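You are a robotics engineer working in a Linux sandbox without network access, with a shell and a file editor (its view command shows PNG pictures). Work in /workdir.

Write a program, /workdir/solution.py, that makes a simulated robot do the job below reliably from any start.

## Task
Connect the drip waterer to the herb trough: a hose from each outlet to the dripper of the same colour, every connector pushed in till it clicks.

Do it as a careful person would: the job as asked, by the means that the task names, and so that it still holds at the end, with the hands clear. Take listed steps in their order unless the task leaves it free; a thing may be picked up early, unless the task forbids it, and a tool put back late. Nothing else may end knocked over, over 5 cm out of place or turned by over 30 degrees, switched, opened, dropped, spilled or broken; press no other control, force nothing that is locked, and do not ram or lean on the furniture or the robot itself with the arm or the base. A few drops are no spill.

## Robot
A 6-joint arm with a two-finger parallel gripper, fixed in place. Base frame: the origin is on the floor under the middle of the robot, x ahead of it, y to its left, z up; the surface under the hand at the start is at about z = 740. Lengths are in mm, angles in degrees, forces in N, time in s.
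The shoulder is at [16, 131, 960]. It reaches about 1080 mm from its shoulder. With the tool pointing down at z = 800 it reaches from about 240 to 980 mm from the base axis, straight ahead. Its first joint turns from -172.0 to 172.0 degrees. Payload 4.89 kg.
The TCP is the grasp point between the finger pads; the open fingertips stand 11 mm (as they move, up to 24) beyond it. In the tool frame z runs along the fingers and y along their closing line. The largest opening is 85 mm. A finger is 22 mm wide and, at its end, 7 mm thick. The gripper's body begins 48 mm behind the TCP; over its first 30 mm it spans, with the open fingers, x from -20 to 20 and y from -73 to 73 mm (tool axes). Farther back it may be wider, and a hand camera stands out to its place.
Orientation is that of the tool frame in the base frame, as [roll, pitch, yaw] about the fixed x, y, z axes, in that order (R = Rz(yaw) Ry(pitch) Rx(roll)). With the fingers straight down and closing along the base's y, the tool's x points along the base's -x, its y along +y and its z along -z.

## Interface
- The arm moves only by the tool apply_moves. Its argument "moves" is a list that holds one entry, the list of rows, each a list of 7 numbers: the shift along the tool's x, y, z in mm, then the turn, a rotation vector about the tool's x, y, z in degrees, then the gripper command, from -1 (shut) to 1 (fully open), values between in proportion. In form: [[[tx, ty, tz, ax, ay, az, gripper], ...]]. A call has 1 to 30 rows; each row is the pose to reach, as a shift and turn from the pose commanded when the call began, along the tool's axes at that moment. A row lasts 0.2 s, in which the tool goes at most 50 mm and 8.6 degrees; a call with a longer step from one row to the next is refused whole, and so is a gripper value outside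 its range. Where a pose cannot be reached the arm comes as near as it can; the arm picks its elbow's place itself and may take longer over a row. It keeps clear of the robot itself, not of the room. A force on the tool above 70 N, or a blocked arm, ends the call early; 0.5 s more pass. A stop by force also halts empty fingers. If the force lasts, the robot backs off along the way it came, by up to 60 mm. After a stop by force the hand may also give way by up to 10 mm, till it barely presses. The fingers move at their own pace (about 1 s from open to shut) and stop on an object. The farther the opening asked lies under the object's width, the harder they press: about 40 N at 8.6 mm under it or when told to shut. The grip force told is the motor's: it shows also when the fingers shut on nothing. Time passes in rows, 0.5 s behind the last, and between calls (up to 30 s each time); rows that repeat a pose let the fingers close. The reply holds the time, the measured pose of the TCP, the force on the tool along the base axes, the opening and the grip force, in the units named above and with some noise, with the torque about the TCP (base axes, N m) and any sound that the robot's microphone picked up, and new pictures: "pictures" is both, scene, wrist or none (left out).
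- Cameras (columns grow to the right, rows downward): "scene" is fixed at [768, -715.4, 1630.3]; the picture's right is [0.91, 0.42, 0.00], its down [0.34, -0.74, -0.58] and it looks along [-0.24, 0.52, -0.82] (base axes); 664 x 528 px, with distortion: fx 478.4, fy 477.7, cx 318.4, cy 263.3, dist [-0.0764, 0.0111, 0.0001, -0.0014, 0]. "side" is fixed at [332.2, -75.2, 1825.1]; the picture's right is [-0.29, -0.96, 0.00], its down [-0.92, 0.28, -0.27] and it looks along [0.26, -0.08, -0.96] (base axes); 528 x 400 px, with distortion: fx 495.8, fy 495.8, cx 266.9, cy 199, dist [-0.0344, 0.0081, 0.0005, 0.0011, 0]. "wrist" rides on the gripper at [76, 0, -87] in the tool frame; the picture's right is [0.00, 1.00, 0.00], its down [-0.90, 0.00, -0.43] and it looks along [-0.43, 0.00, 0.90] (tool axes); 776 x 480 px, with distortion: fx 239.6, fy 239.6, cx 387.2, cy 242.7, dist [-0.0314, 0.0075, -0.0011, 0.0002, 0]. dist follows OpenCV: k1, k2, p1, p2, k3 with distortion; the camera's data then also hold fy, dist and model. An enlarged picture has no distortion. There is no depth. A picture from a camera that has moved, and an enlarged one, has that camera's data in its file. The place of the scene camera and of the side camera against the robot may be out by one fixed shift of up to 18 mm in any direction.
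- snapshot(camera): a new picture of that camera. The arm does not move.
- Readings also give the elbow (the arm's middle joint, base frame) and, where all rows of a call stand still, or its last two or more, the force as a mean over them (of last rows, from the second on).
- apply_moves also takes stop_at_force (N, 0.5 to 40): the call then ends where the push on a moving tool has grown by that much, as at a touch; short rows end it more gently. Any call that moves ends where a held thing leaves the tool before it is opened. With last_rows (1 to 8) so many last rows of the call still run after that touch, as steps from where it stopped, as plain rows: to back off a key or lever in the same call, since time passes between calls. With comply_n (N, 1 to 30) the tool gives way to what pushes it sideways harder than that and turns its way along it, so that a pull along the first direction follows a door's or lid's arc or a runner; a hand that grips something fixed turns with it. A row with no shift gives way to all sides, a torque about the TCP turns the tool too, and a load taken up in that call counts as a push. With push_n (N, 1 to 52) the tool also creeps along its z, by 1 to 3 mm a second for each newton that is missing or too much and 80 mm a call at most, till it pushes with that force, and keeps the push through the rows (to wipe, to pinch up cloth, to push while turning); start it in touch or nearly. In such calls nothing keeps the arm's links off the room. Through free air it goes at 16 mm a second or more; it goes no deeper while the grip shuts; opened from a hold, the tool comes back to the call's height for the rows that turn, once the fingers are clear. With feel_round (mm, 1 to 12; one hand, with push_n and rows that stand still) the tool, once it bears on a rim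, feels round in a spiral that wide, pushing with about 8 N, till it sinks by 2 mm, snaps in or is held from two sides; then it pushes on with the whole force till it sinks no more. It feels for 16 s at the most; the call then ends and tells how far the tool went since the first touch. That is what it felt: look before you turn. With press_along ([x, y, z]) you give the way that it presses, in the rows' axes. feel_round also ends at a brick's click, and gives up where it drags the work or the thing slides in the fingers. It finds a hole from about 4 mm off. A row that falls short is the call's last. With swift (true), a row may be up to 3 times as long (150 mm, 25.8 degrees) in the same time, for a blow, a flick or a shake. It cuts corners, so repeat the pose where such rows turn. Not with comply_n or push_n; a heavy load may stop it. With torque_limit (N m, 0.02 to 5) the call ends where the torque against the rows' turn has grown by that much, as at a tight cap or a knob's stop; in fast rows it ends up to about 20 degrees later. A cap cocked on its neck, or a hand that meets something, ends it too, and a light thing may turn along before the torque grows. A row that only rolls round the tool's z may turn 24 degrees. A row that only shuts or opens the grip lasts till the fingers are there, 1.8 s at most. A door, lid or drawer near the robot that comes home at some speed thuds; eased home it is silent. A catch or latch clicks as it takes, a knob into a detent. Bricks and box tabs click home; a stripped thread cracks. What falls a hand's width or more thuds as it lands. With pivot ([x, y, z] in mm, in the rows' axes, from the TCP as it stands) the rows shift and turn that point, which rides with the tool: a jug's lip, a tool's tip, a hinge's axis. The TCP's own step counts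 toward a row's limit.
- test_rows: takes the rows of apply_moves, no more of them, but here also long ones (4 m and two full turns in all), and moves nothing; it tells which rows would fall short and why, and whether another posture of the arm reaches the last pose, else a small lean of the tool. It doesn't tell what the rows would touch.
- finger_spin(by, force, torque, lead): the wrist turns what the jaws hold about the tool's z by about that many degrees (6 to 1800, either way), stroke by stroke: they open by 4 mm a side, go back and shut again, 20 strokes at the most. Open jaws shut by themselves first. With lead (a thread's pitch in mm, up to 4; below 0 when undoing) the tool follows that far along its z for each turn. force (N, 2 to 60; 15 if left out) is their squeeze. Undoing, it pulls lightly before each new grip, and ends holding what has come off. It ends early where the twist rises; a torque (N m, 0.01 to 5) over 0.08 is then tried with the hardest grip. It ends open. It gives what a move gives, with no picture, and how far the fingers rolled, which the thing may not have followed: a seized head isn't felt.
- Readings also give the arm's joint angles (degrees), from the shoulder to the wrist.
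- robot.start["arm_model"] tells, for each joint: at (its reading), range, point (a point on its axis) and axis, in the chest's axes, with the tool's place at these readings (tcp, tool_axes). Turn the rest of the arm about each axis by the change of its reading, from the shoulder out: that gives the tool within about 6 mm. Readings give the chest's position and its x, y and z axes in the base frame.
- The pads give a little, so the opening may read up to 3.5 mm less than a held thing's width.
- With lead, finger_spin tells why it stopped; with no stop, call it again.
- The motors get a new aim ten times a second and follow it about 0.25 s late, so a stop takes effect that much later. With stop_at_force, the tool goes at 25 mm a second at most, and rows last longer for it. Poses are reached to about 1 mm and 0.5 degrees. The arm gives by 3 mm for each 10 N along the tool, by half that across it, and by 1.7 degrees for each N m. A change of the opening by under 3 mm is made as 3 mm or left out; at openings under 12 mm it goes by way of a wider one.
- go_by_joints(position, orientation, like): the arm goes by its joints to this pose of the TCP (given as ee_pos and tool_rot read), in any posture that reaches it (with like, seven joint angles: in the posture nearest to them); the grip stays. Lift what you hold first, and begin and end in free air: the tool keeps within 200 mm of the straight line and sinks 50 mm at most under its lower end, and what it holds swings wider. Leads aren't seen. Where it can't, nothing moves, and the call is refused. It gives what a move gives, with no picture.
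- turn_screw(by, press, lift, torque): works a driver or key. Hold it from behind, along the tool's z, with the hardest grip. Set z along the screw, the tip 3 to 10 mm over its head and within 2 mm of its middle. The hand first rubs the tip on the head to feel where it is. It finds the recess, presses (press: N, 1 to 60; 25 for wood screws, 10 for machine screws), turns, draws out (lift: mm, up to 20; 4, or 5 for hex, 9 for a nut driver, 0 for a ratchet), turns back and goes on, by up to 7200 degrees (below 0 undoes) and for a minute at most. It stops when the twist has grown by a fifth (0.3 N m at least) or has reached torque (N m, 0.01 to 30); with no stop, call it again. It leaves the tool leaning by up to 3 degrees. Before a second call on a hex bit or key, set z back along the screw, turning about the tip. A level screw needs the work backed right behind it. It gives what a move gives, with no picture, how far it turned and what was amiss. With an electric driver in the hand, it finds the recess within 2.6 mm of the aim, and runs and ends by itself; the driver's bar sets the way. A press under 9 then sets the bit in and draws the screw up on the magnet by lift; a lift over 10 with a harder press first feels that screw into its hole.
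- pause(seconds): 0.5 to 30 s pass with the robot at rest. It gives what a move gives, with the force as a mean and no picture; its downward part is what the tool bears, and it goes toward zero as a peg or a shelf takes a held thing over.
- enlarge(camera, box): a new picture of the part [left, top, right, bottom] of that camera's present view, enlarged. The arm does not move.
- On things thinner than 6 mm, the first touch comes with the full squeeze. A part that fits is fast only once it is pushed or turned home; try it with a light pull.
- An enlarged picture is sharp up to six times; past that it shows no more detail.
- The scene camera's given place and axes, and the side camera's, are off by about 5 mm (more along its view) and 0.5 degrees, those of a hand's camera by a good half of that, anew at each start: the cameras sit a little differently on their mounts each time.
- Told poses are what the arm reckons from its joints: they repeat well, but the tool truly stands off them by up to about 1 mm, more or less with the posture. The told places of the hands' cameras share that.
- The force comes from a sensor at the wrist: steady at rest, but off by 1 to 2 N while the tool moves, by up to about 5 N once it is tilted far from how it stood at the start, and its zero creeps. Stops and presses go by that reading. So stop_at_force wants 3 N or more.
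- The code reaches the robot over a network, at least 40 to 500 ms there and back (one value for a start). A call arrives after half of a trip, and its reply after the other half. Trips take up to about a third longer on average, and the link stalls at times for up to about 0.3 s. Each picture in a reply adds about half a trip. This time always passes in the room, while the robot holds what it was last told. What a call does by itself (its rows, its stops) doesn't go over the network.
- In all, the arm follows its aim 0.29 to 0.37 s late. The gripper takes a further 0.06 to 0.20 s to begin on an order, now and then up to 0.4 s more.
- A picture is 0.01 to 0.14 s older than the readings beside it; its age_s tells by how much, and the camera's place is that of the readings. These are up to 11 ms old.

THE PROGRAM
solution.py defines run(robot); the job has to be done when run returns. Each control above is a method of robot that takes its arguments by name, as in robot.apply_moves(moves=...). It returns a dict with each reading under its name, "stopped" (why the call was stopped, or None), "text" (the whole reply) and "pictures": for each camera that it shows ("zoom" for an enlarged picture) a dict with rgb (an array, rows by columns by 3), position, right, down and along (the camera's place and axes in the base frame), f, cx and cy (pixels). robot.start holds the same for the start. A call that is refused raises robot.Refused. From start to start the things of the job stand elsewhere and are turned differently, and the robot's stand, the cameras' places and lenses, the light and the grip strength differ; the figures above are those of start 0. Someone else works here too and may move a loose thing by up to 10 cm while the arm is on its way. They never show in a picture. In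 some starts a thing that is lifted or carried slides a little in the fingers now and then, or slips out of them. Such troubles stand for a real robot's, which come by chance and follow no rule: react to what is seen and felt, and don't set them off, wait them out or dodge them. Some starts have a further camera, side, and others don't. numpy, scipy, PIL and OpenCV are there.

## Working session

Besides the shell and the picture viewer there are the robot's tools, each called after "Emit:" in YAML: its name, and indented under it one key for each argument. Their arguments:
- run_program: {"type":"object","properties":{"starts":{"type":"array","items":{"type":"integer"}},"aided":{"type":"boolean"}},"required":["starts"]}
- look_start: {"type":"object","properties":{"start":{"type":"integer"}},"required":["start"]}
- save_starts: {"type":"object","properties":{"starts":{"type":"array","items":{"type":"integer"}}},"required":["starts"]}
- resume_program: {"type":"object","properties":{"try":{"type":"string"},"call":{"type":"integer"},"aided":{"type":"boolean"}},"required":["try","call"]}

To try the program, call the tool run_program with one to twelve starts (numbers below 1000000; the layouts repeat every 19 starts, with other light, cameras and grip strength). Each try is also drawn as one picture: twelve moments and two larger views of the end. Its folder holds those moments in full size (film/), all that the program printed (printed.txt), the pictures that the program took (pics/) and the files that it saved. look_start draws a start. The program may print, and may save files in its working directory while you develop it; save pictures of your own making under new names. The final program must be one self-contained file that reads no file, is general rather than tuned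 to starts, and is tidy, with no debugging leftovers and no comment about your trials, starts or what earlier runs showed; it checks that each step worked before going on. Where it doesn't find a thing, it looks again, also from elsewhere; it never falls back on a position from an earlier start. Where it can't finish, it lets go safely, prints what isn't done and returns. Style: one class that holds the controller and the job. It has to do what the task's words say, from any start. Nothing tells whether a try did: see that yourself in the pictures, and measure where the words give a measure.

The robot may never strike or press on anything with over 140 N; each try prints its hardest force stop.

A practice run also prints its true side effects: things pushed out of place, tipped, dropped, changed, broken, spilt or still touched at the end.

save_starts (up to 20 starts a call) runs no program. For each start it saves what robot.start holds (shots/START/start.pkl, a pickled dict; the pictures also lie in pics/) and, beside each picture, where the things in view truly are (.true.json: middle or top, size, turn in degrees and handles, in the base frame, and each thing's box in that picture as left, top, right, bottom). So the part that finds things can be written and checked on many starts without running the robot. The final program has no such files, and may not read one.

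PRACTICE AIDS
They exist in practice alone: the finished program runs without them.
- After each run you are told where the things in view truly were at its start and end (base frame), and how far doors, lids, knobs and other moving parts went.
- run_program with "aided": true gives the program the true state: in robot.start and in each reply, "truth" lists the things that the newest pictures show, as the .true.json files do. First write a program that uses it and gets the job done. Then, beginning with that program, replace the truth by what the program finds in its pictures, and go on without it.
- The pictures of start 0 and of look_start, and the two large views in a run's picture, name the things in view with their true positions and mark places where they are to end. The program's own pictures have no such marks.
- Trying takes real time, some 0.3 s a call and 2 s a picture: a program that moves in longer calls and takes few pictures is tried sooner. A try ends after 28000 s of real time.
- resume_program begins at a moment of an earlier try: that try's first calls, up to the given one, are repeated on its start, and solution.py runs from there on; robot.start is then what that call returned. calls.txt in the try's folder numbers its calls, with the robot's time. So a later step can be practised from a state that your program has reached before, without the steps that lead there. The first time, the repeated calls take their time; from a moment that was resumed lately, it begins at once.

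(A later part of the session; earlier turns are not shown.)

```bash
cd /workdir; ls; ls dev; wc -l dev/core.py; sed -n 1,420p dev/core.py
```

```text
dev
pics
runs
shots
solution.py
start0
base.py
core.py
core_v1.py
e1.py
e2.py
e3.py
e4.py
e5.py
fix.pkl
hooks.py
lay.py
layouts.pkl
lg.sh
mk.sh
mont.py
off.py
t1.py
t10.py
t2.py
t3.py
t4.py
t5.py
t6.py
t7.py
t8.py
t9.py
vis.py
wt.py
x1.py
x2.py
x3.py
979 dev/core.py
"""Connects each outlet of a drip waterer to the dripper of the same colour in a herb trough.

Lengths are in mm and angles in degrees. A connector is a pair (middle of its body, unit vector
towards its tip); a tool pose is a pair (TCP, rotation matrix), both in the base frame.
"""
import contextlib
import itertools

import cv2
import numpy as np
from scipy import ndimage, optimize, spatial
from scipy.spatial.transform import Rotation

EAST, UP = np.array([1.0, 0.0, 0.0]), np.array([0.0, 0.0, 1.0])
OUTLETS, DRIPPERS = 0, 1

# The arm, and the joint angles that it is kept within.
UPPER_ARM, FOREARM, SIDE_STEP, WRIST_STEP, HAND = 425.0, 392.0, 134.0, 100.0, 242.3
JOINT_LOW = np.array([-165, -30, 12, -60, 20, -170])
JOINT_HIGH = np.array([165, 105, 154, 238, 144, 170])

# The hand, in the tool frame.
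OPENING, FINGER_END, PAD_HALF = 30.0, 24.0, 11.0
GAZE = np.array([-0.15, 0.0, 0.99])  # middle of what the wrist camera sees past the fingers
HAND_BOXES = [  # (x from, x to, y from, y to, z from, z to) at OPENING, mirrored in y
    (-11, 11, 15, 22, -10, 24), (-12, 12, 16, 29, -15, 6), (-14, 14, 16, 39, -45, -12),
    (-20, 20, 0, 63, -88, -45), (-39, 39, -39, 39, -215, -85), (-58, -38, -22, 22, -120, -70),
    (66, 96, -15, 15, -113, -82), (38, 84, -14, 14, -128, -105)]

# A connector, along its axis from the middle of its body.
TIP, BODY, BOOT = 23.0, 12.0, 20.0
HOSE_LENGTH, TRACE_STEP = 405.0, 6.0
LANDING = 88.0  # how far from a plugged end the hose sets its free end down
FAR_EDGES = [  # straight pieces of one half of its outline: two ends of (along, towards the eye, sideways)
    ((11, 2.9, 7), (6, 2.9, 7)), ((6, 2.9, 7), (1, 2.9, 7)), ((0, 2.9, 7), (-5, 2.9, 7)), ((-5, 2.9, 7), (-10, 2.9, 7)),
    ((21.5, 0, 3), (19, 0, 3)), ((19, 0, 3), (16.5, 0, 3)), ((-15, 0, 4.2), (-19, 0, 3.5)),
    ((12, 7, 0), (12, 7, 2.6)), ((12, 6.4, 3.5), (12, 3.5, 6.4)), ((-12, 7, 0), (-12, 7, 2.6)), ((23, 2, 0), (23, 2, 1))]
PLUG_EDGES = FAR_EDGES[:4] + FAR_EDGES[6:10]
HELD_EDGES = [  # the same for what shows between the fingers; the last piece is the end of the tip
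    ((21.5, 0, 3), (18.5, 0, 3)), ((18.5, 0, 3), (15.5, 0, 3)), ((11, 7, 2.9), (5, 7, 2.9)), ((-3, 7, 2.9), (-10, 7, 2.9)),
    ((-15, 0, 4.15), (-19, 0, 3.6)), ((12, 7, 0), (12, 7, 2.6)), ((12, 6.4, 3.5), (12, 3.5, 6.4)),
    ((-20, 3.5, 0), (-20, 2.9, 2)), ((22, 2.9, 0.8), (22, 1.8, 2.4)), ((22.1, 0, 2.9), (22.9, 0, 2.1)), ((23, 2, 0), (23, 1.6, 1.2))]
FAINT = {"looks": 0.2, "colour": 0.03}  # the step at which an edge counts half
FAR_FIT = [("looks", 5), ("looks", 4), ("looks", 3), ("looks", 2), ("colour", 1.2), ("colour", 1.2)]
HELD_FIT = [("colour", 0.8), ("colour", 0.5), ("colour", 0.3), ("colour", 0.3)]
GREY, BRASS, BLACK = 0, 1, 2
PATTERN = [(-15, GREY), (-9, GREY), (0, GREY), (9, GREY), (17, BRASS), (21, BRASS), (-25, BLACK), (-32, BLACK)]

# The waterer and the trough, measured from the tops of their sockets.
SOCKET_RADIUS, OUTLET_HEIGHT = 12.0, 85.0
CASES = [((0, 0, -60), (47, 107, 50)), ((26, 0, -74), (50, 180, 50))]  # middle and half size
PLANT_OFFSET, PLANT_RADIUS, PLANT_HEIGHT = 47.0, 28.0, 60.0
CLEAR_HEIGHT, EYE_HEIGHT = 250.0, 385.0
HOVER, DEEPEST, SET_BACK = 20.0, 3.0, 2.5
LEANS, ROUNDS, BACK_OFFS = np.arange(30, 81, 5), np.arange(0, 360, 15), (70, 170)
SEARCH = [(0, 295), (0, -295), (80, 100), (80, -100), (200, 300), (200, -300), (0, 520), (0, -520), (-140, 120),
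          (-140, -120), (200, 520), (200, -520), (300, 100), (300, -100)]  # from the outlets: towards the trough, along the row
PECKS = sorted(((1.6 * (a + b % 2 / 2), 1.4 * b) for a in range(-3, 4) for b in range(-2, 3)),
               key=lambda peck: np.hypot(peck[0], 1.3 * peck[1]))[:19]


def unit(v):
    return np.asarray(v, float) / np.linalg.norm(v, axis=-1, keepdims=True)


def dot(a, b):
    return (a * b).sum(-1)


def across(v, axis):
    """The direction of v, less its part along the axis."""
    return unit(v - dot(v, axis)[..., None] * axis + 1e-9)


def frame(z, x):
    z, x = np.broadcast_arrays(unit(z), across(x, unit(z)))
    return np.stack([x, np.cross(z, x), z], -1)


def swung(v, axis, degrees):
    """v turned about an axis at right angles to it."""
    a = np.radians(degrees)[..., None]
    return np.cos(a) * v + np.sin(a) * np.cross(axis, v)


def angle(a, b):
    return np.degrees(np.arccos(np.clip(dot(unit(a), unit(b)), -1, 1)))


def ramp(x, zero, one):
    return np.clip((x - zero) / (one - zero), 0, 1)


def lattice(*axes):
    return np.stack(np.meshgrid(*axes, indexing="ij"), -1)


def project(view, points):
    """Pixels of points in a picture; what is behind the camera falls outside it."""
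    d = (points - view["position"]) @ view["axes"]
    x, y = np.moveaxis(d[..., :2] / np.maximum(d[..., 2:], 1e-3), -1, 0)
    if view.get("dist") is not None:
        r = np.minimum(x * x + y * y, 3)
        x, y = np.array([x, y]) * (1 + view["dist"][0] * r + view["dist"][1] * r * r)
    return np.stack([view["f"] * x + view["cx"], view.get("fy", view["f"]) * y + view["cy"]], -1)


def sample(image, pixels):
    flat = np.clip(pixels, -9, 9999).astype(np.float32).reshape(-1, 2)
    grid = np.pad(flat, ((0, -len(flat) % 1024), (0, 0))).reshape(-1, 1024, 2)
    values = cv2.remap(image, grid, None, cv2.INTER_LINEAR).reshape(-1, *image.shape[2:])
    return values[:len(flat)].reshape(pixels.shape[:-1] + image.shape[2:])


def top_view(view, middle, half, grain):
    """The picture redrawn on the level plane through `middle`, and the plane's points."""
    steps = np.arange(-half, half + grain / 2, grain)
    points = middle + lattice(steps, steps, [0])[:, :, 0]
    return sample(view["rgb"].astype(np.float32), project(view, points)), points


def ring_mean(image, inner, outer, grain):
    n = int(outer / grain) + 1
    radius = np.hypot(*np.mgrid[-n:n + 1, -n:n + 1]) * grain
    ring = ((radius >= inner) & (radius <= outer)).astype(np.float32)
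    return cv2.filter2D(image, -1, ring / ring.sum())


def peaks(score, size, least):
    found = np.argwhere((score == ndimage.maximum_filter(score, size)) & (score > least))
    return tuple(found[np.argsort(-score[tuple(found.T)])].T)


def socket_score(image, grain):
    """How much each place of a top view is an evenly coloured face round a colourless hole."""
    face = ring_mean(image, 5.5, 9.5, grain)
    spread = np.sqrt(np.maximum(ring_mean(image ** 2, 5.5, 9.5, grain) - face ** 2, 0).sum(-1))
    hole, colour = ring_mean(np.ptp(image, axis=-1), 0, 3.2, grain), np.ptp(face, axis=-1)
    return (colour - hole - 1.5 * spread) / (colour + 15), face


def find_hole(view, near, within):
    """Where the hole of a socket shows on the level plane through `near`, or None."""
    grain, border = 0.25, 40
    image, points = top_view(view, near, within + border * grain, grain)
    score, face = socket_score(image, grain)
    score = score[border:-border, border:-border]
    if score.max() < 0.15:
        return None
    best = tuple(np.add(np.unravel_index(score.argmax(), score.shape), border))
    pale, hole = ramp(np.ptp(image, axis=-1) / np.ptp(face[best]), 0.75, 0.3), points[best]
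    for _ in range(3):
        weight = pale * (np.linalg.norm(points - hole, axis=-1) < 5.5) + 1e-9
        hole = (points * weight[..., None]).sum((0, 1)) / weight.sum()
    return hole


def outline(view, middle, axis, edges):
    """Pixels of the ends of a connector's edge pieces."""
    towards = across(view["position"] - middle, axis)
    basis = np.stack([axis, towards, np.cross(axis, towards)], -2)
    both_halves = np.concatenate([edges, np.multiply(edges, [1, 1, -1])])
    return project(view, middle[..., None, None, :] + both_halves @ basis[..., None, :, :])


def edge_contrast(image, ends, offsets):
    """The image's step across each edge piece at offsets (pixels) from it, and the pieces' normals."""
    first, run = ends[..., 0, :], ends[..., 1, :] - ends[..., 0, :]
    normal = unit(run[..., ::-1] * [1, -1] + 1e-9)
    on_edge = first[..., None, :] + np.linspace(0.1, 0.9, 5)[:, None] * run[..., None, :]
    pixels = on_edge[..., None, :] + offsets[:, None] * normal[..., None, None, :]
    step = sample(image, pixels + normal[..., None, None, :]) - sample(image, pixels - normal[..., None, None, :])
    return np.linalg.norm(step.mean(-3), axis=-1), normal


def fit_connector(views, middle, axis, edges, rounds):
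    """Draws a connector's outline onto the edges in the pictures; gives it and the share of edges met.

    Each round names the image to use and how far (mm) to seek. Each of several pictures may be a little off.
    """
    basis = frame(axis, UP + [0.3, 0.2, 0])[:, :2]
    scales = [view["f"] / np.linalg.norm(middle - view["position"]) for view in views]
    priors = np.append(np.full(5, 0.02), np.full(2 * len(views), 0.5))

    def connector(x):
        return middle + x[:3], unit(axis + basis @ x[3:5] / BOOT)

    def outlines(x):
        return [outline(v, *connector(x), edges) + off * k for v, off, k in zip(views, x[5:].reshape(-1, 2), scales)]

    def gaps(x):
        return dot(np.mean(outlines(x), 2) - places, normals) / np.reshape(scales, (-1, 1))

    x, steps = np.zeros(len(priors)), np.linspace(-1, 1, 41)
    for image, reach in rounds:
        marks = []
        for view, ends, scale in zip(views, outlines(x), scales):
            contrast, normal = edge_contrast(view[image], ends, steps * reach * scale)
            crest = contrast == ndimage.maximum_filter1d(contrast, 3, axis=1)
            crest[:, [0, -1]] = False
            best = (crest * np.sqrt(contrast) * np.exp(-0.5 * steps ** 2)).argmax(1)
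            found = (crest * contrast)[np.arange(len(best)), best]
            marks.append((ends.mean(1) + normal * steps[best, None] * reach * scale, normal, found / (found + FAINT[image])))
        places, normals, weights = map(np.array, zip(*marks))
        x = optimize.least_squares(lambda x: np.append(gaps(x) * weights, x * priors), x, loss="cauchy", f_scale=reach / 4).x
    return connector(x), np.mean((np.abs(gaps(x)) < reach / 2) & (weights > 0.25))


def straight(start, goal):
    """The straight way between two poses, as a function of the share of it that is done."""
    turn = Rotation.from_matrix(start[1].T @ goal[1]).as_rotvec()
    return lambda share: (start[0] + share * (goal[0] - start[0]), start[1] @ Rotation.from_rotvec(share * turn).as_matrix())


def paced(way, step, twist=8.0):
    """Poses along a way, at most `step` mm and `twist` degrees apart."""
    share = np.linspace(0, 1, 400)
    positions, turns = way(share[:, None])
    turned = np.degrees(Rotation.from_matrix(turns[:-1].swapaxes(1, 2) @ turns[1:]).magnitude())
    rows = np.append(0, np.cumsum(np.maximum(np.linalg.norm(np.diff(positions, axis=0), axis=1) / step, turned / twist) + 1e-9))
    return list(zip(*way(np.interp(np.linspace(0, rows[-1], int(rows[-1]) + 2)[1:], rows, share)[:, None])))


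def hand_balls():
    """The hand as balls (x, y, z, radius) in the tool frame."""
    balls = []
    for box in np.reshape(HAND_BOXES, (-1, 3, 2)):
        radius = np.ptp(box, axis=1).min() / 2
        axes = [np.linspace(a + radius, b - radius, int(np.ceil((b - a) / radius / 1.5 - 4 / 3 - 1e-6)) + 1)
                for a, b in box]
        balls += [(*p, radius) for p in lattice(*axes).reshape(-1, 3)]
        if radius < 30:
            balls += [(*p, 0) for p in lattice(*box).reshape(-1, 3)]
    return np.unique(np.concatenate([balls, np.multiply(balls, [1, -1, 1, 1])]), axis=0)


def grip_pose(middle, axis, heading, lean, depth):
    """The tool pose that holds a connector, leaning off its axis, with the fingers pointing along `heading`."""
    cos, sin = np.cos(np.radians(lean))[..., None], np.sin(np.radians(lean))[..., None]
    turn = frame(cos * axis + sin * heading, sin * axis - cos * heading)
    end = middle + (BODY - SET_BACK - PAD_HALF * sin) * axis + np.asarray(depth)[..., None] * heading
    return end - FINGER_END * turn[..., 2], turn


def holding_pose(held, heading, tip):
    """The tool pose that has a held connector upright with its tip at this place."""
    turn = frame(-UP, heading) @ frame(held[1], UP).T
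    return tip - turn @ (held[0] + TIP * held[1]), turn


class Trouble(Exception):
    """A step that did not work out."""


class HoseJob:
    def __init__(self, robot):
        self.robot = robot
        self.shoulder = np.array(robot.start["chest position"]) + robot.start["arm_model"]["point"][0]
        self.clicks = self.surveys = 0
        self.read(robot.start)
        self.aim, self.opening = self.pose, 85.0
        lens = self.view_of(robot.start["pictures"]["wrist"])
        self.lens = dict(lens, position=(lens["position"] - self.pose[0]) @ self.pose[1],
                         axes=self.pose[1].T @ lens["axes"])
        self.mount = np.zeros(6)  # the wrist camera's shift and turn from where it is said to be
        self.white = np.full(3, 200.0)
        self.balls = hand_balls()
        self.sockets = np.zeros((2, 5, 3))  # [outlets or drippers, colour]
        self.filled = np.zeros((2, 5), bool)
        self.hoses = {}  # colour: points along its hose
        self.spares = []  # (connector, points along its hose) for the ends of the loose hoses
        self.joined = np.zeros(5, bool)  # colours whose hose was seen to run from outlet to dripper
        self.setbacks = 0  # failed tries in a row; they make the planning try other ways
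        self.chance = np.random.default_rng(0)
        self.top = 0.0  # height of the outlets

    # ---------------------------------------------------------------- the arm

    def joints(self, position, turn):
        """Joint angles for tool poses (NaN if there are none), and points along the wrist and forearm."""
        z = turn[..., 2]
        wrist = position - HAND * z - self.shoulder
        with np.errstate(invalid="ignore"):
            base = np.arctan2(wrist[..., 1], wrist[..., 0]) - np.arcsin(SIDE_STEP / np.hypot(wrist[..., 0], wrist[..., 1]))
            ahead = swung(EAST, UP, np.degrees(base))
            left = np.cross(UP, ahead)
            pitch = np.degrees(np.arctan2(dot(z, ahead), z[..., 2])) % 360 - 90
            link = swung(UP, left, pitch)
            end = wrist - WRIST_STEP * link - SIDE_STEP * left
            elbow = np.arccos((dot(end, end) - UPPER_ARM ** 2 - FOREARM ** 2) / (2 * UPPER_ARM * FOREARM))
            lift = np.arctan2(dot(end, ahead), end[..., 2]) - np.arctan2(FOREARM * np.sin(elbow), UPPER_ARM + FOREARM * np.cos(elbow))
            roll = np.arctan2(-dot(turn[..., 0], np.cross(z, link)), -dot(turn[..., 0], link))
            base, lift, elbow, roll = np.degrees([base, lift, elbow, roll])
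            q = np.stack([base, lift, elbow, lift + elbow - pitch + 90, angle(z, left), roll], -1)
        fore = swung(UP, left, lift + elbow)
        return q, self.shoulder + np.stack([wrist, end + SIDE_STEP * left, end, end - 100 * fore, end - 200 * fore], -2)

    def reaches(self, position, turn):
        q = self.joints(position, turn)[0]
        clear_of_stand = q[..., 1] > -6 - 0.3 * np.maximum(60 - q[..., 0], 0)
        return ((q > JOINT_LOW) & (q < JOINT_HIGH)).all(-1) & clear_of_stand

    def tool_pose(self, q):
        base, lift, elbow, bend, swing, roll = np.moveaxis(q, -1, 0)
        left, pitch = swung(EAST, UP, base + 90), lift + elbow - bend + 90
        upper, fore, link = (swung(UP, left, degrees) for degrees in (lift, lift + elbow, pitch))
        z = swung(left, -link, swing)
        position = self.shoulder + UPPER_ARM * upper + FOREARM * fore + SIDE_STEP * left + WRIST_STEP * link + HAND * z
        return position, frame(z, -swung(link, z, roll))

    def read(self, reply):
        self.reply = reply
        self.pose = np.array(reply["ee_pos"], float), Rotation.from_euler("xyz", reply["tool_rot"], degrees=True).as_matrix()
        self.force = np.array(reply.get("mean force", reply["ft_force"]), float)
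        self.clicks += any(line.startswith("heard") and ("snap" in line or "click" in line) for line in reply["text"].splitlines())

    def follow(self, poses, **options):
        """Sends the tool through poses, one to a row; tells whether it got to the end."""
        grip = min(self.opening / 42.5 - 1, 1.0)
        for first in range(0, len(poses), 30):
            part, (origin, axes) = poses[first:first + 30], self.aim
            rows = [[*((p - origin) @ axes).tolist(), *Rotation.from_matrix(axes.T @ r).as_rotvec(degrees=True).tolist(), grip]
                    for p, r in part]
            self.read(self.robot.apply_moves(moves=[rows], **options))
            if self.reply["stopped"] or "out of reach" in self.reply["text"]:
                self.aim = self.pose
                return False
            self.aim = part[-1]
        return True

    def go(self, position, turn=None, step=40.0, rest=0, **options):
        """Moves the tool along a straight line, then holds still for some rows."""
        goal = position, self.aim[1] if turn is None else turn
        return self.follow(paced(straight(self.aim, goal), step) + [goal] * rest, **options)

    def settle(self):
        """Comes to rest in free air, so that the next move starts from the measured pose."""
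        self.follow([self.aim] * 2)
        self.aim = self.pose

    def set_opening(self, opening):
        self.opening = opening
        self.follow([self.aim] * 4)

    def highest(self, position, turn):
        """The pose raised towards the free air above the hoses, as far as the arm reaches."""
        above = position + np.arange(0, max(self.top + CLEAR_HEIGHT - position[2], 0) + 5, 10)[:, None] * UP
        return above[max(np.cumprod(self.reaches(above, turn)).sum() - 1, 0)], turn

    def sweep(self, start, goal, level):
        """The way between two poses that the joints allow, kept up at a level and within reach."""
        first, last = (self.joints(*pose)[0] for pose in (start, goal))
        if np.isnan(first + last).any():
            return straight(start, goal)

        def way(lift, inward):
            def poses(share):
                positions, turns = self.tool_pose(first + share * (last - first))
                middle = np.minimum(1, 4 * np.minimum(share, 1 - share))
                line = start[0][2] + share * (goal[0][2] - start[0][2])
                wanted = line + middle * np.maximum(level - line, 0)
                return (positions + lift * np.maximum(wanted - positions[:, 2:], 0) * UP
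                        + inward * middle * across(self.shoulder - positions, UP)), turns
            return poses

        ways = [way(lift, inward) for lift in (1, 0.7, 0.4, 0) for inward in (0, 50, -50, 100, -100)]
        return max(ways, key=lambda poses: self.reaches(*poses(np.linspace(0, 1, 40)[:, None])).sum())

    def travel(self, position, turn):
        """Moves the empty hand to a pose by way of the free air above the hoses."""
        self.go(*self.highest(*self.aim), step=48)
        return self.follow(paced(self.sweep(self.aim, (position, turn), self.top + CLEAR_HEIGHT), 48))

    def descend(self, position, turn):
        """Goes down to a pose, slowly and ready to stop once among the rigid things."""
        above = position + max(self.top + 110 - position[2], 0) * UP
        if self.aim[0][2] > above[2] and not self.go(above, turn, step=35):
            return False
        return self.go(position, turn, step=5, stop_at_force=9)

    # ---------------------------------------------------------------- the things in the way

    def row_frame(self, row):
        """Middle and axes (away from the waterer's front, along the row, up) of a row of sockets."""
        middle = self.sockets[row].mean(0)
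        along = np.linalg.svd(self.sockets[row] - middle)[2][0]
        away = np.cross(along, UP)
        return middle, frame(UP, away * np.sign(away @ np.diff(self.sockets.mean(1), axis=0)[0]))

    def clearance(self, points):
        """Distance of points from the board, the waterer, the trough, its plants, the sockets and their plugs."""
        gap = points[..., 2] - (self.top - OUTLET_HEIGHT)
        posts = [(s, SOCKET_RADIUS) for s in self.sockets.reshape(-1, 3)]
        posts += [(s + (BODY + BOOT) * UP, 7.5) for s in self.sockets[self.filled]]
        for row, (centre, half) in enumerate(CASES):
            middle, axes = self.row_frame(row)
            out = np.abs((points - middle) @ axes - centre) - half
            gap = np.minimum(gap, np.linalg.norm(np.maximum(out, 0), axis=-1) + np.minimum(out.max(-1), 0))
        posts += [(s + axes @ [PLANT_OFFSET, 0, PLANT_HEIGHT], PLANT_RADIUS) for s in self.sockets[DRIPPERS]]
        for top, radius in posts:
            beside = np.hypot(points[..., 0] - top[0], points[..., 1] - top[1]) - radius
            above = points[..., 2] - top[2]
            gap = np.minimum(gap, np.where((beside > 0) & (above > 0), np.hypot(beside, above), np.maximum(beside, above)))
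        return gap

    def in_sight(self, view, points):
        """Which points a picture shows, not hidden by the fingers, the waterer or the trough."""
        x, y = np.moveaxis(project(view, points), -1, 0)
        rows, columns = view["rgb"].shape[:2]
        shown = (x > 1) & (x < columns - 2) & (y > 1) & (y < min(rows - 2, view["cy"] + 0.16 * view["f"]))
        for row, (centre, half) in enumerate(CASES):
            middle, axes = self.row_frame(row)
            eye, ray = (view["position"] - middle) @ axes - centre, (points - view["position"]) @ axes + 1e-9
            near, far = -eye / ray - half / np.abs(ray), -eye / ray + half / np.abs(ray)
            shown &= near.max(-1) > np.minimum(far.min(-1), 0.97)
        return shown

    # ---------------------------------------------------------------- pictures

    @staticmethod
```

```bash
cd /workdir; sed -n 420,700p dev/core.py
```

```text
    @staticmethod
    def view_of(picture, mount=np.zeros(6)):
        axes = np.column_stack([picture["right"], picture["down"], picture["along"]])
        return dict(picture, picture=picture, position=np.array(picture["position"]) + axes @ mount[:3],
                    axes=axes @ Rotation.from_rotvec(mount[3:], degrees=True).as_matrix())

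    def prepare(self, view):
        """Adds the colour slopes, and the likeness of each pixel to a connector's body, its tip and a hose."""
        image = cv2.GaussianBlur((view["rgb"] / self.white).astype(np.float32), (0, 0), 0.8)
        red, green, blue = cv2.split(image)
        light = image.max(-1)
        chroma = (light - image.min(-1)) / (light + 0.03)
        sunk = 1 - light / (cv2.morphologyEx(light, cv2.MORPH_CLOSE, np.ones((15, 15))) + 0.01)
        grey = ramp(chroma, 0.36, 0.2) * ramp(light, 0.15, 0.25) * ramp(light, 0.98, 0.85)
        brass = ramp(blue / (red + 0.02), 0.42, 0.27) * ramp(np.abs(green / (red + 0.01) - 0.76), 0.26, 0.14)
        black = np.maximum(ramp(light + 0.25 * np.maximum(chroma - 0.25, 0), 0.3, 0.18),
                           ramp(sunk, 0.35, 0.6) * ramp(light, 0.45, 0.3))
        view["looks"] = cv2.GaussianBlur(np.dstack([grey, brass, black]), (0, 0), 1.0)
        view["colour"] = image
        return view

    def enlarge(self, target, radius):
        """A wrist picture of the ball with this middle and radius."""
        position, turn = self.pose
        lens = dict(self.lens, position=position + turn @ self.lens["position"], axes=turn @ self.lens["axes"])
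        size = np.array(lens["rgb"].shape[1::-1])
        half = np.minimum(size / size[1] * radius * lens["f"] / np.linalg.norm(target - lens["position"]), size / 2)
        middle = np.clip(project(lens, target), half, size - half)
        box = np.round(np.append(middle - half, middle + half)).astype(int).tolist()
        reply = self.robot.enlarge(camera="wrist", box=box)
        return self.prepare(self.view_of(reply["pictures"]["zoom"], self.mount))

    def look_from(self, eye, target, headings=ROUNDS):
        """Brings the wrist camera to `eye`, facing the target; False if the arm cannot."""
        turns = frame(target - eye, swung(EAST, UP, headings)) @ frame(GAZE, EAST).T
        positions = eye - turns @ self.lens["position"]
        q = self.joints(positions, turns)[0]
        effort = np.abs(q - np.delete(self.reply["joint angles"], 2)).sum(1) + 0.3 * np.abs(q[:, 5])
        best = np.where(self.reaches(positions, turns), effort, np.inf).argmin()
        if not self.reaches(positions[best], turns[best]):
            return False
        arrived = self.travel(positions[best], turns[best])
        self.settle()
        return arrived

    def survey(self, target, radii=(260, 130), out=250.0):
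        """Pictures of a place from above it and from four sides; one list of them for each radius."""
        views = []
        above = np.append(target[:2], self.top + EYE_HEIGHT)
        self.surveys += 1
        ways = swung(across(self.shoulder - target, UP), UP, 34 * self.surveys % 90 + np.array([0, 90, 180, 270]))
        for way in [0 * UP, *ways]:
            if any(self.look_from(above + share * out * way - drop * UP, target)
                   for share in (1, 0.75, 0.5, 0.3) for drop in (0, 30)):
                views.append([self.enlarge(target, radius) for radius in radii])
        if len(views) < 3:
            raise Trouble("a place could not be looked at")
        return [list(same) for same in zip(*views)]

    def agreed(self, views, points, value):
        """The mean of value(view) over the pictures that show each point."""
        shown = np.array([self.in_sight(view, points) for view in views])
        return (shown * np.array([value(view) for view in views])).sum(0) / np.maximum(shown.sum(0), 2.5)

    # ---------------------------------------------------------------- finding things

    def spot_waterer(self, view, height):
        """(Sureness, middle) of the likeliest row of five differently coloured dots in a picture."""
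        grain = 2.5
        image, points = top_view(view, np.array([100.0, 0, height]), 900, grain)
        vivid = np.ptp(image, axis=-1) / (image.max(-1) + 15) * (angle(points - view["position"], view["axes"][:, 2]) < 63)
        score = ring_mean(vivid, 0, 11, grain) - ring_mean(vivid, 17, 24, grain)
        found = tuple(index[:80] for index in peaks(score, 9, 0.1))
        dots, weights, colours = points[found], score[found], ring_mean(image, 0, 9, grain)[found]
        colours = colours / colours.sum(1, keepdims=True)
        best = 0.0, None
        for a, b in itertools.combinations(dots, 2):
            if 110 < np.linalg.norm(a - b) < 220:
                gaps = spatial.distance.cdist(np.linspace(a, b, 5), dots)
                met = gaps.argmin(1)[gaps.min(1) < 7]
                sureness = weights[met].sum() * np.linalg.norm(colours[met] - colours[met].mean(0), axis=1).mean()
                if len(met) >= 4 and sureness > best[0]:
                    best = sureness, (a + b) / 2
        return best

    def name_sockets(self, view, middle):
        """Picks the two rows of sockets out of a picture from above and pairs them by colour."""
        image, points = top_view(view, middle, 300, 1.0)
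        score, face = socket_score(image, 1.0)
        found = tuple(index[:20] for index in peaks(score, 15, 0.15))
        places, colours = points[found], face[found] / face[found].sum(1, keepdims=True)
        rows = []
        for a, b in itertools.combinations(places, 2):
            gaps = spatial.distance.cdist(np.linspace(a, b, 5), places)
            if gaps.min(1).max() < 5 and np.linalg.norm(a - b) > 100:
                rows.append((np.linalg.norm(a - b), gaps.argmin(1)))
        if len(rows) != 2:
            return False
        outlets, drippers = (row for _, row in sorted(rows, key=lambda row: row[0]))
        partner = optimize.linear_sum_assignment(spatial.distance.cdist(colours[outlets], colours[drippers]))[1]
        self.sockets = places[[outlets, drippers[partner]]]
        return True

    def measure_sockets(self, views):
        """Finds the sockets' places and the wrist camera's true mounting together."""
        near = self.sockets.reshape(-1, 3)
        seen = [(view["picture"], i, project(view, hole), np.linalg.norm(hole - view["position"]) / view["f"])
                for view in views for i in np.flatnonzero(self.in_sight(view, near))
                if (hole := find_hole(view, near[i], 12)) is not None]

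        def misfit(x):
            places = x[6:].reshape(-1, 3)
            gaps = [(project(self.view_of(picture, x[:6]), places[i]) - pixel) * scale / 0.3 for picture, i, pixel, scale in seen]
            return np.concatenate(gaps + [x[:3] / 3, x[3:6] / 0.3, (places - near).ravel() / 30])

        x = optimize.least_squares(misfit, np.append(self.mount, near), loss="soft_l1").x
        self.mount, self.sockets = x[:6], x[6:].reshape(2, 5, 3)
        self.top = self.sockets[OUTLETS, :, 2].mean()

    def find_sockets(self):
        self.top = 740 + 95.0
        spots = [self.spot_waterer(self.view_of(p), self.top) for p in self.robot.start["pictures"].values()]
        sureness, middle = max(spots, key=lambda spot: spot[0])
        middle = middle + 70 * unit((middle - self.shoulder) * [1, 1, 0])
        self.look_from(middle + EYE_HEIGHT * UP, middle)
        view = self.enlarge(middle, 210)
        if not self.name_sockets(view, middle):
            raise Trouble("the sockets were not found")
        outlets, axes = self.row_frame(OUTLETS)
        lid = outlets + lattice([-25, 25], np.arange(-90, 91, 10), [-10]).reshape(-1, 3) @ axes.T
        self.white = np.median(sample(view["rgb"].astype(np.float32), project(view, lid)), axis=0)
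        middle, views = self.sockets.mean((0, 1)), [view]
        for row, eye, heading in ((None, (-200, 0, 300), 180), (None, (-40, 200, 300), 90), (None, (-40, -200, 300), 270),
                                  (OUTLETS, (0, 50, 210), 120), (OUTLETS, (-60, -50, 210), 240), (DRIPPERS, (-80, 0, 230), 180)):
            target = middle if row is None else self.sockets[row].mean(0)
            facing = np.degrees(np.arctan2(axes[1, 0], axes[0, 0])) + heading + np.array([-15, 0, 15])
            if self.look_from(target + axes @ eye, target, facing) or self.look_from(target + axes @ eye, target):
                views.append(self.enlarge(target, 150 if row is None else 100))
        self.measure_sockets(views)

    def find_connectors(self, views, target, radius, least, apart):
        """The likeliest loose connectors round a place, as (likeness, share of edges met, connector)."""
        steps = np.arange(-radius, radius + 1, 4)
        points = lattice(target[0] + steps, target[1] + steps, self.top - OUTLET_HEIGHT + np.arange(-13, 130, 4)).reshape(-1, 3)

        def body_by_hose(view):
            scale = view["f"] / np.linalg.norm(target - view["position"])
            body = cv2.GaussianBlur(view["looks"][..., GREY], (0, 0), 3 * scale)
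            return sample(body * ndimage.maximum_filter(view["looks"][..., BLACK], int(56 * scale)), project(view, points))

        score = self.agreed(views, points, body_by_hose)
        order = np.argsort(-score)[:2500]
        points = points[order[score[order] > 0.4]]
        points = points[self.clearance(points + 18 * UP * (points[:, 2:] < self.top - OUTLET_HEIGHT + 6)) > 2]
        if not len(points):
            return []
        count = np.arange(200)
        rise = np.linspace(-1, 0.35, len(count))[:, None]
        axes = swung(EAST, UP, 137.5 * count) * np.sqrt(1 - rise ** 2) + rise * UP

        def likeness(view):
            parts = [sample(view["looks"], project(view, points[:, None] + s * axes))[..., kind] for s, kind in PATTERN]
            return np.mean(parts, axis=0).T

        score = self.agreed(views, points[None], likeness)
        found = []
        while score.max() > least and len(found) < 14:
            way, place = np.unravel_index(score.argmax(), score.shape)
            seeing = [view for view in views if self.in_sight(view, points[place])]
            connector, met = fit_connector(seeing, points[place], axes[way], FAR_EDGES, FAR_FIT)
            found.append((score.max(), met, connector))
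            score[:, np.linalg.norm(points - points[place], axis=1) < apart] = 0
        return sorted(found, key=lambda find: -find[0] - find[1])

    def note_spares(self, place):
        """Renews the list of the loose hoses' ends round a place."""
        wide, close = self.survey(place)
        self.spares = [spare for spare in self.spares if np.linalg.norm((spare[0][0] - place)[:2]) > 120]
        taken = [hose[end] for hose in self.hoses.values() for end in (0, -1)] + [hose[0] for _, hose in self.spares]
        for likeness, met, connector in self.find_connectors(close, place, 130, 0.62, 20):
            if likeness + met > 1.5 and all(np.linalg.norm(connector[0] - BOOT * connector[1] - boot) > 12 for boot in taken):
                hose = self.trace_hose(wide, connector)
                taken.append(hose[0])
                if len(hose) > 15:
                    self.spares.append((connector, hose))

    def find_spares(self):
        """Looks for the loose hoses beside the waterer, then farther afield, till there are enough."""
        middle, axes = self.row_frame(OUTLETS)
        for out, along in SEARCH:
            if len(self.spares) >= 2 * (~self.filled.any(0)).sum() - 1:
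                break
            with contextlib.suppress(Trouble):
                self.note_spares(middle + axes @ [out, along, 7 - OUTLET_HEIGHT])
        if not self.spares:
            raise Trouble("no loose hose was found")

    def find_free_end(self, colour, row):
        """Follows the hose from its plug in this row to its other connector."""
        socket = self.sockets[row, colour]
        wide = self.survey(np.append((socket + self.hoses[colour][-1])[:2] / 2, self.top + 30), [260])[0]
        for _ in range(2):
            end = self.trace_hose(wide, (socket + BODY * UP, -UP))[-1]
            more, close = self.survey(end - 15 * UP, [260, 80], out=330)
            wide += more
            hose = self.hoses[colour] = self.trace_hose(wide, (socket + BODY * UP, -UP))
            if len(hose) * TRACE_STEP < 0.88 * HOSE_LENGTH:
                continue
            for likeness, met, (middle, axis) in self.find_connectors(close, hose[-1], 44, 0.45, 7):
                gaps = np.linalg.norm(hose[-12:] - (middle - BOOT * axis), axis=1)
                boot = len(hose) - len(gaps) + gaps.argmin()
                if met > 0.6 and gaps.min() < 16 and angle(hose[boot] - hose[boot - 5], axis) < 45:
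                    self.hoses[colour] = hose[:boot + 1]
                    return middle, axis
        raise Trouble("the free end of a hose was not found")

    def inspect(self):
        """Sees which plugs are still seated and how their hoses run."""
        wide, close = self.survey(self.sockets.mean((0, 1)) + 45 * UP, [300, 190])
        for row, colour in np.argwhere(self.filled):
            plug = self.sockets[row, colour] + BODY * UP
            seeing = [view for view in close if self.in_sight(view, plug)]
            if len(seeing) >= 3:
                (middle, axis), met = fit_connector(seeing, plug, -UP, PLUG_EDGES, FAR_FIT[1:])
                self.filled[row, colour] = met > 0.45 and np.linalg.norm(middle - plug) < 3.5 and angle(axis, -UP) < 10
        self.hoses, self.joined = {}, np.zeros(5, bool)
        for row, colour in np.argwhere(self.filled):
            if not self.joined[colour]:
                hose = self.trace_hose(wide, (self.sockets[row, colour] + BODY * UP, -UP))
                gaps = np.linalg.norm(hose - self.sockets[1 - row, colour] - (BODY + BOOT) * UP, axis=1)
                self.joined[colour] = self.filled[:, colour].all() and gaps.min() < 20
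                self.hoses[colour] = hose[:gaps.argmin() + 1] if self.joined[colour] else max(hose, self.hoses.get(colour, []), key=len)

    def trace_hose(self, views, connector):
        """Points along the hose that leaves a connector, as far as the pictures agree on it."""
        step, (middle, axis) = TRACE_STEP, connector
        paths, ways, scores = (middle - BOOT * axis)[None, None], -axis[None], np.zeros(1)
        bends = np.radians([0] + [7] * 6 + [15] * 8 + [27] * 10)
        round_ = np.concatenate([np.linspace(0, 360, n, endpoint=False) for n in (1, 6, 8, 10)])
        best = -np.inf, paths[0]
        for _ in range(int(HOSE_LENGTH * 1.08 / step)):
            sideways = swung(across(np.array([0.6, 0.5, 0.62]), ways)[:, None], ways[:, None], round_)
            ways = (np.cos(bends)[:, None] * ways[:, None] + np.sin(bends)[:, None] * sideways).reshape(-1, 3)
            parent = np.repeat(np.arange(len(paths)), len(bends))
            points = paths[parent, -1] + step * ways
            black = self.agreed(views, points, lambda view: sample(view["looks"], project(view, points))[:, BLACK])
            scores = (scores[:, None] - 1.5 * bends ** 2).ravel() + black ** 2 - 0.3
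            order = np.argsort(-scores)
            distinct = np.unique(np.round(np.hstack([points / 2.5, ways * 3]))[order], axis=0, return_index=True)[1]
            keep = order[np.sort(distinct)[:150]]
            paths, ways, scores = np.concatenate([paths[parent[keep]], points[keep, None]], 1), ways[keep], scores[keep]
            if scores[0] > best[0]:
                best = scores[0], paths[0]
        return best[1]

    def fit_held(self, view, held):
        """Finds the connector between the fingers, where it may have slid or tilted; gives it in the tool frame."""
        (position, turn), sideways = self.pose, self.pose[1][:, 1]
        middle, axis = position + turn @ (held[0] * [1, 0, 1]), turn @ unit(held[1] * [1, 0, 1])
        edges = np.array(HELD_EDGES)
        edges[-1, :, 1] *= np.sign((middle + TIP * axis - view["position"]) @ axis)
        scale = view["f"] / np.linalg.norm(middle - view["position"])
        image = cv2.GaussianBlur(view["colour"], (0, 0), 0.3 * scale)
        tries = lattice(np.arange(-9, 9.1, 0.5), np.arange(-8, 8.1, 2), np.arange(-24, 25, 3), [-0.7, 0, 0.7]).reshape(-1, 4)
        middles = middle + tries[:, [0, 1, 3]] @ [axis, np.cross(sideways, axis), sideways]
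        axes = swung(axis, sideways, tries[:, 2])

        def strength(image, middle, axis):
            contrast = edge_contrast(image, outline(view, middle, axis, edges), np.zeros(1))[0]
            return (contrast / (contrast + FAINT["colour"])).mean((-1, -2))

        score, fits = strength(image, middles, axes) - 0.02 * np.linalg.norm(tries / [9, 9, 24, 9], axis=1), []
        for _ in range(8):
            best = score.argmax()
            fits.append(fit_connector([view], middles[best], axes[best], edges, HELD_FIT))
            score[np.abs((tries - tries[best]) / [1.2, 3, 4, 9]).max(1) < 1] = 0
        (middle, axis), met = max(fits, key=lambda fit: strength(view["colour"], *fit[0]))
        return ((middle - position) @ turn, axis @ turn), met

    # ---------------------------------------------------------------- planning
```

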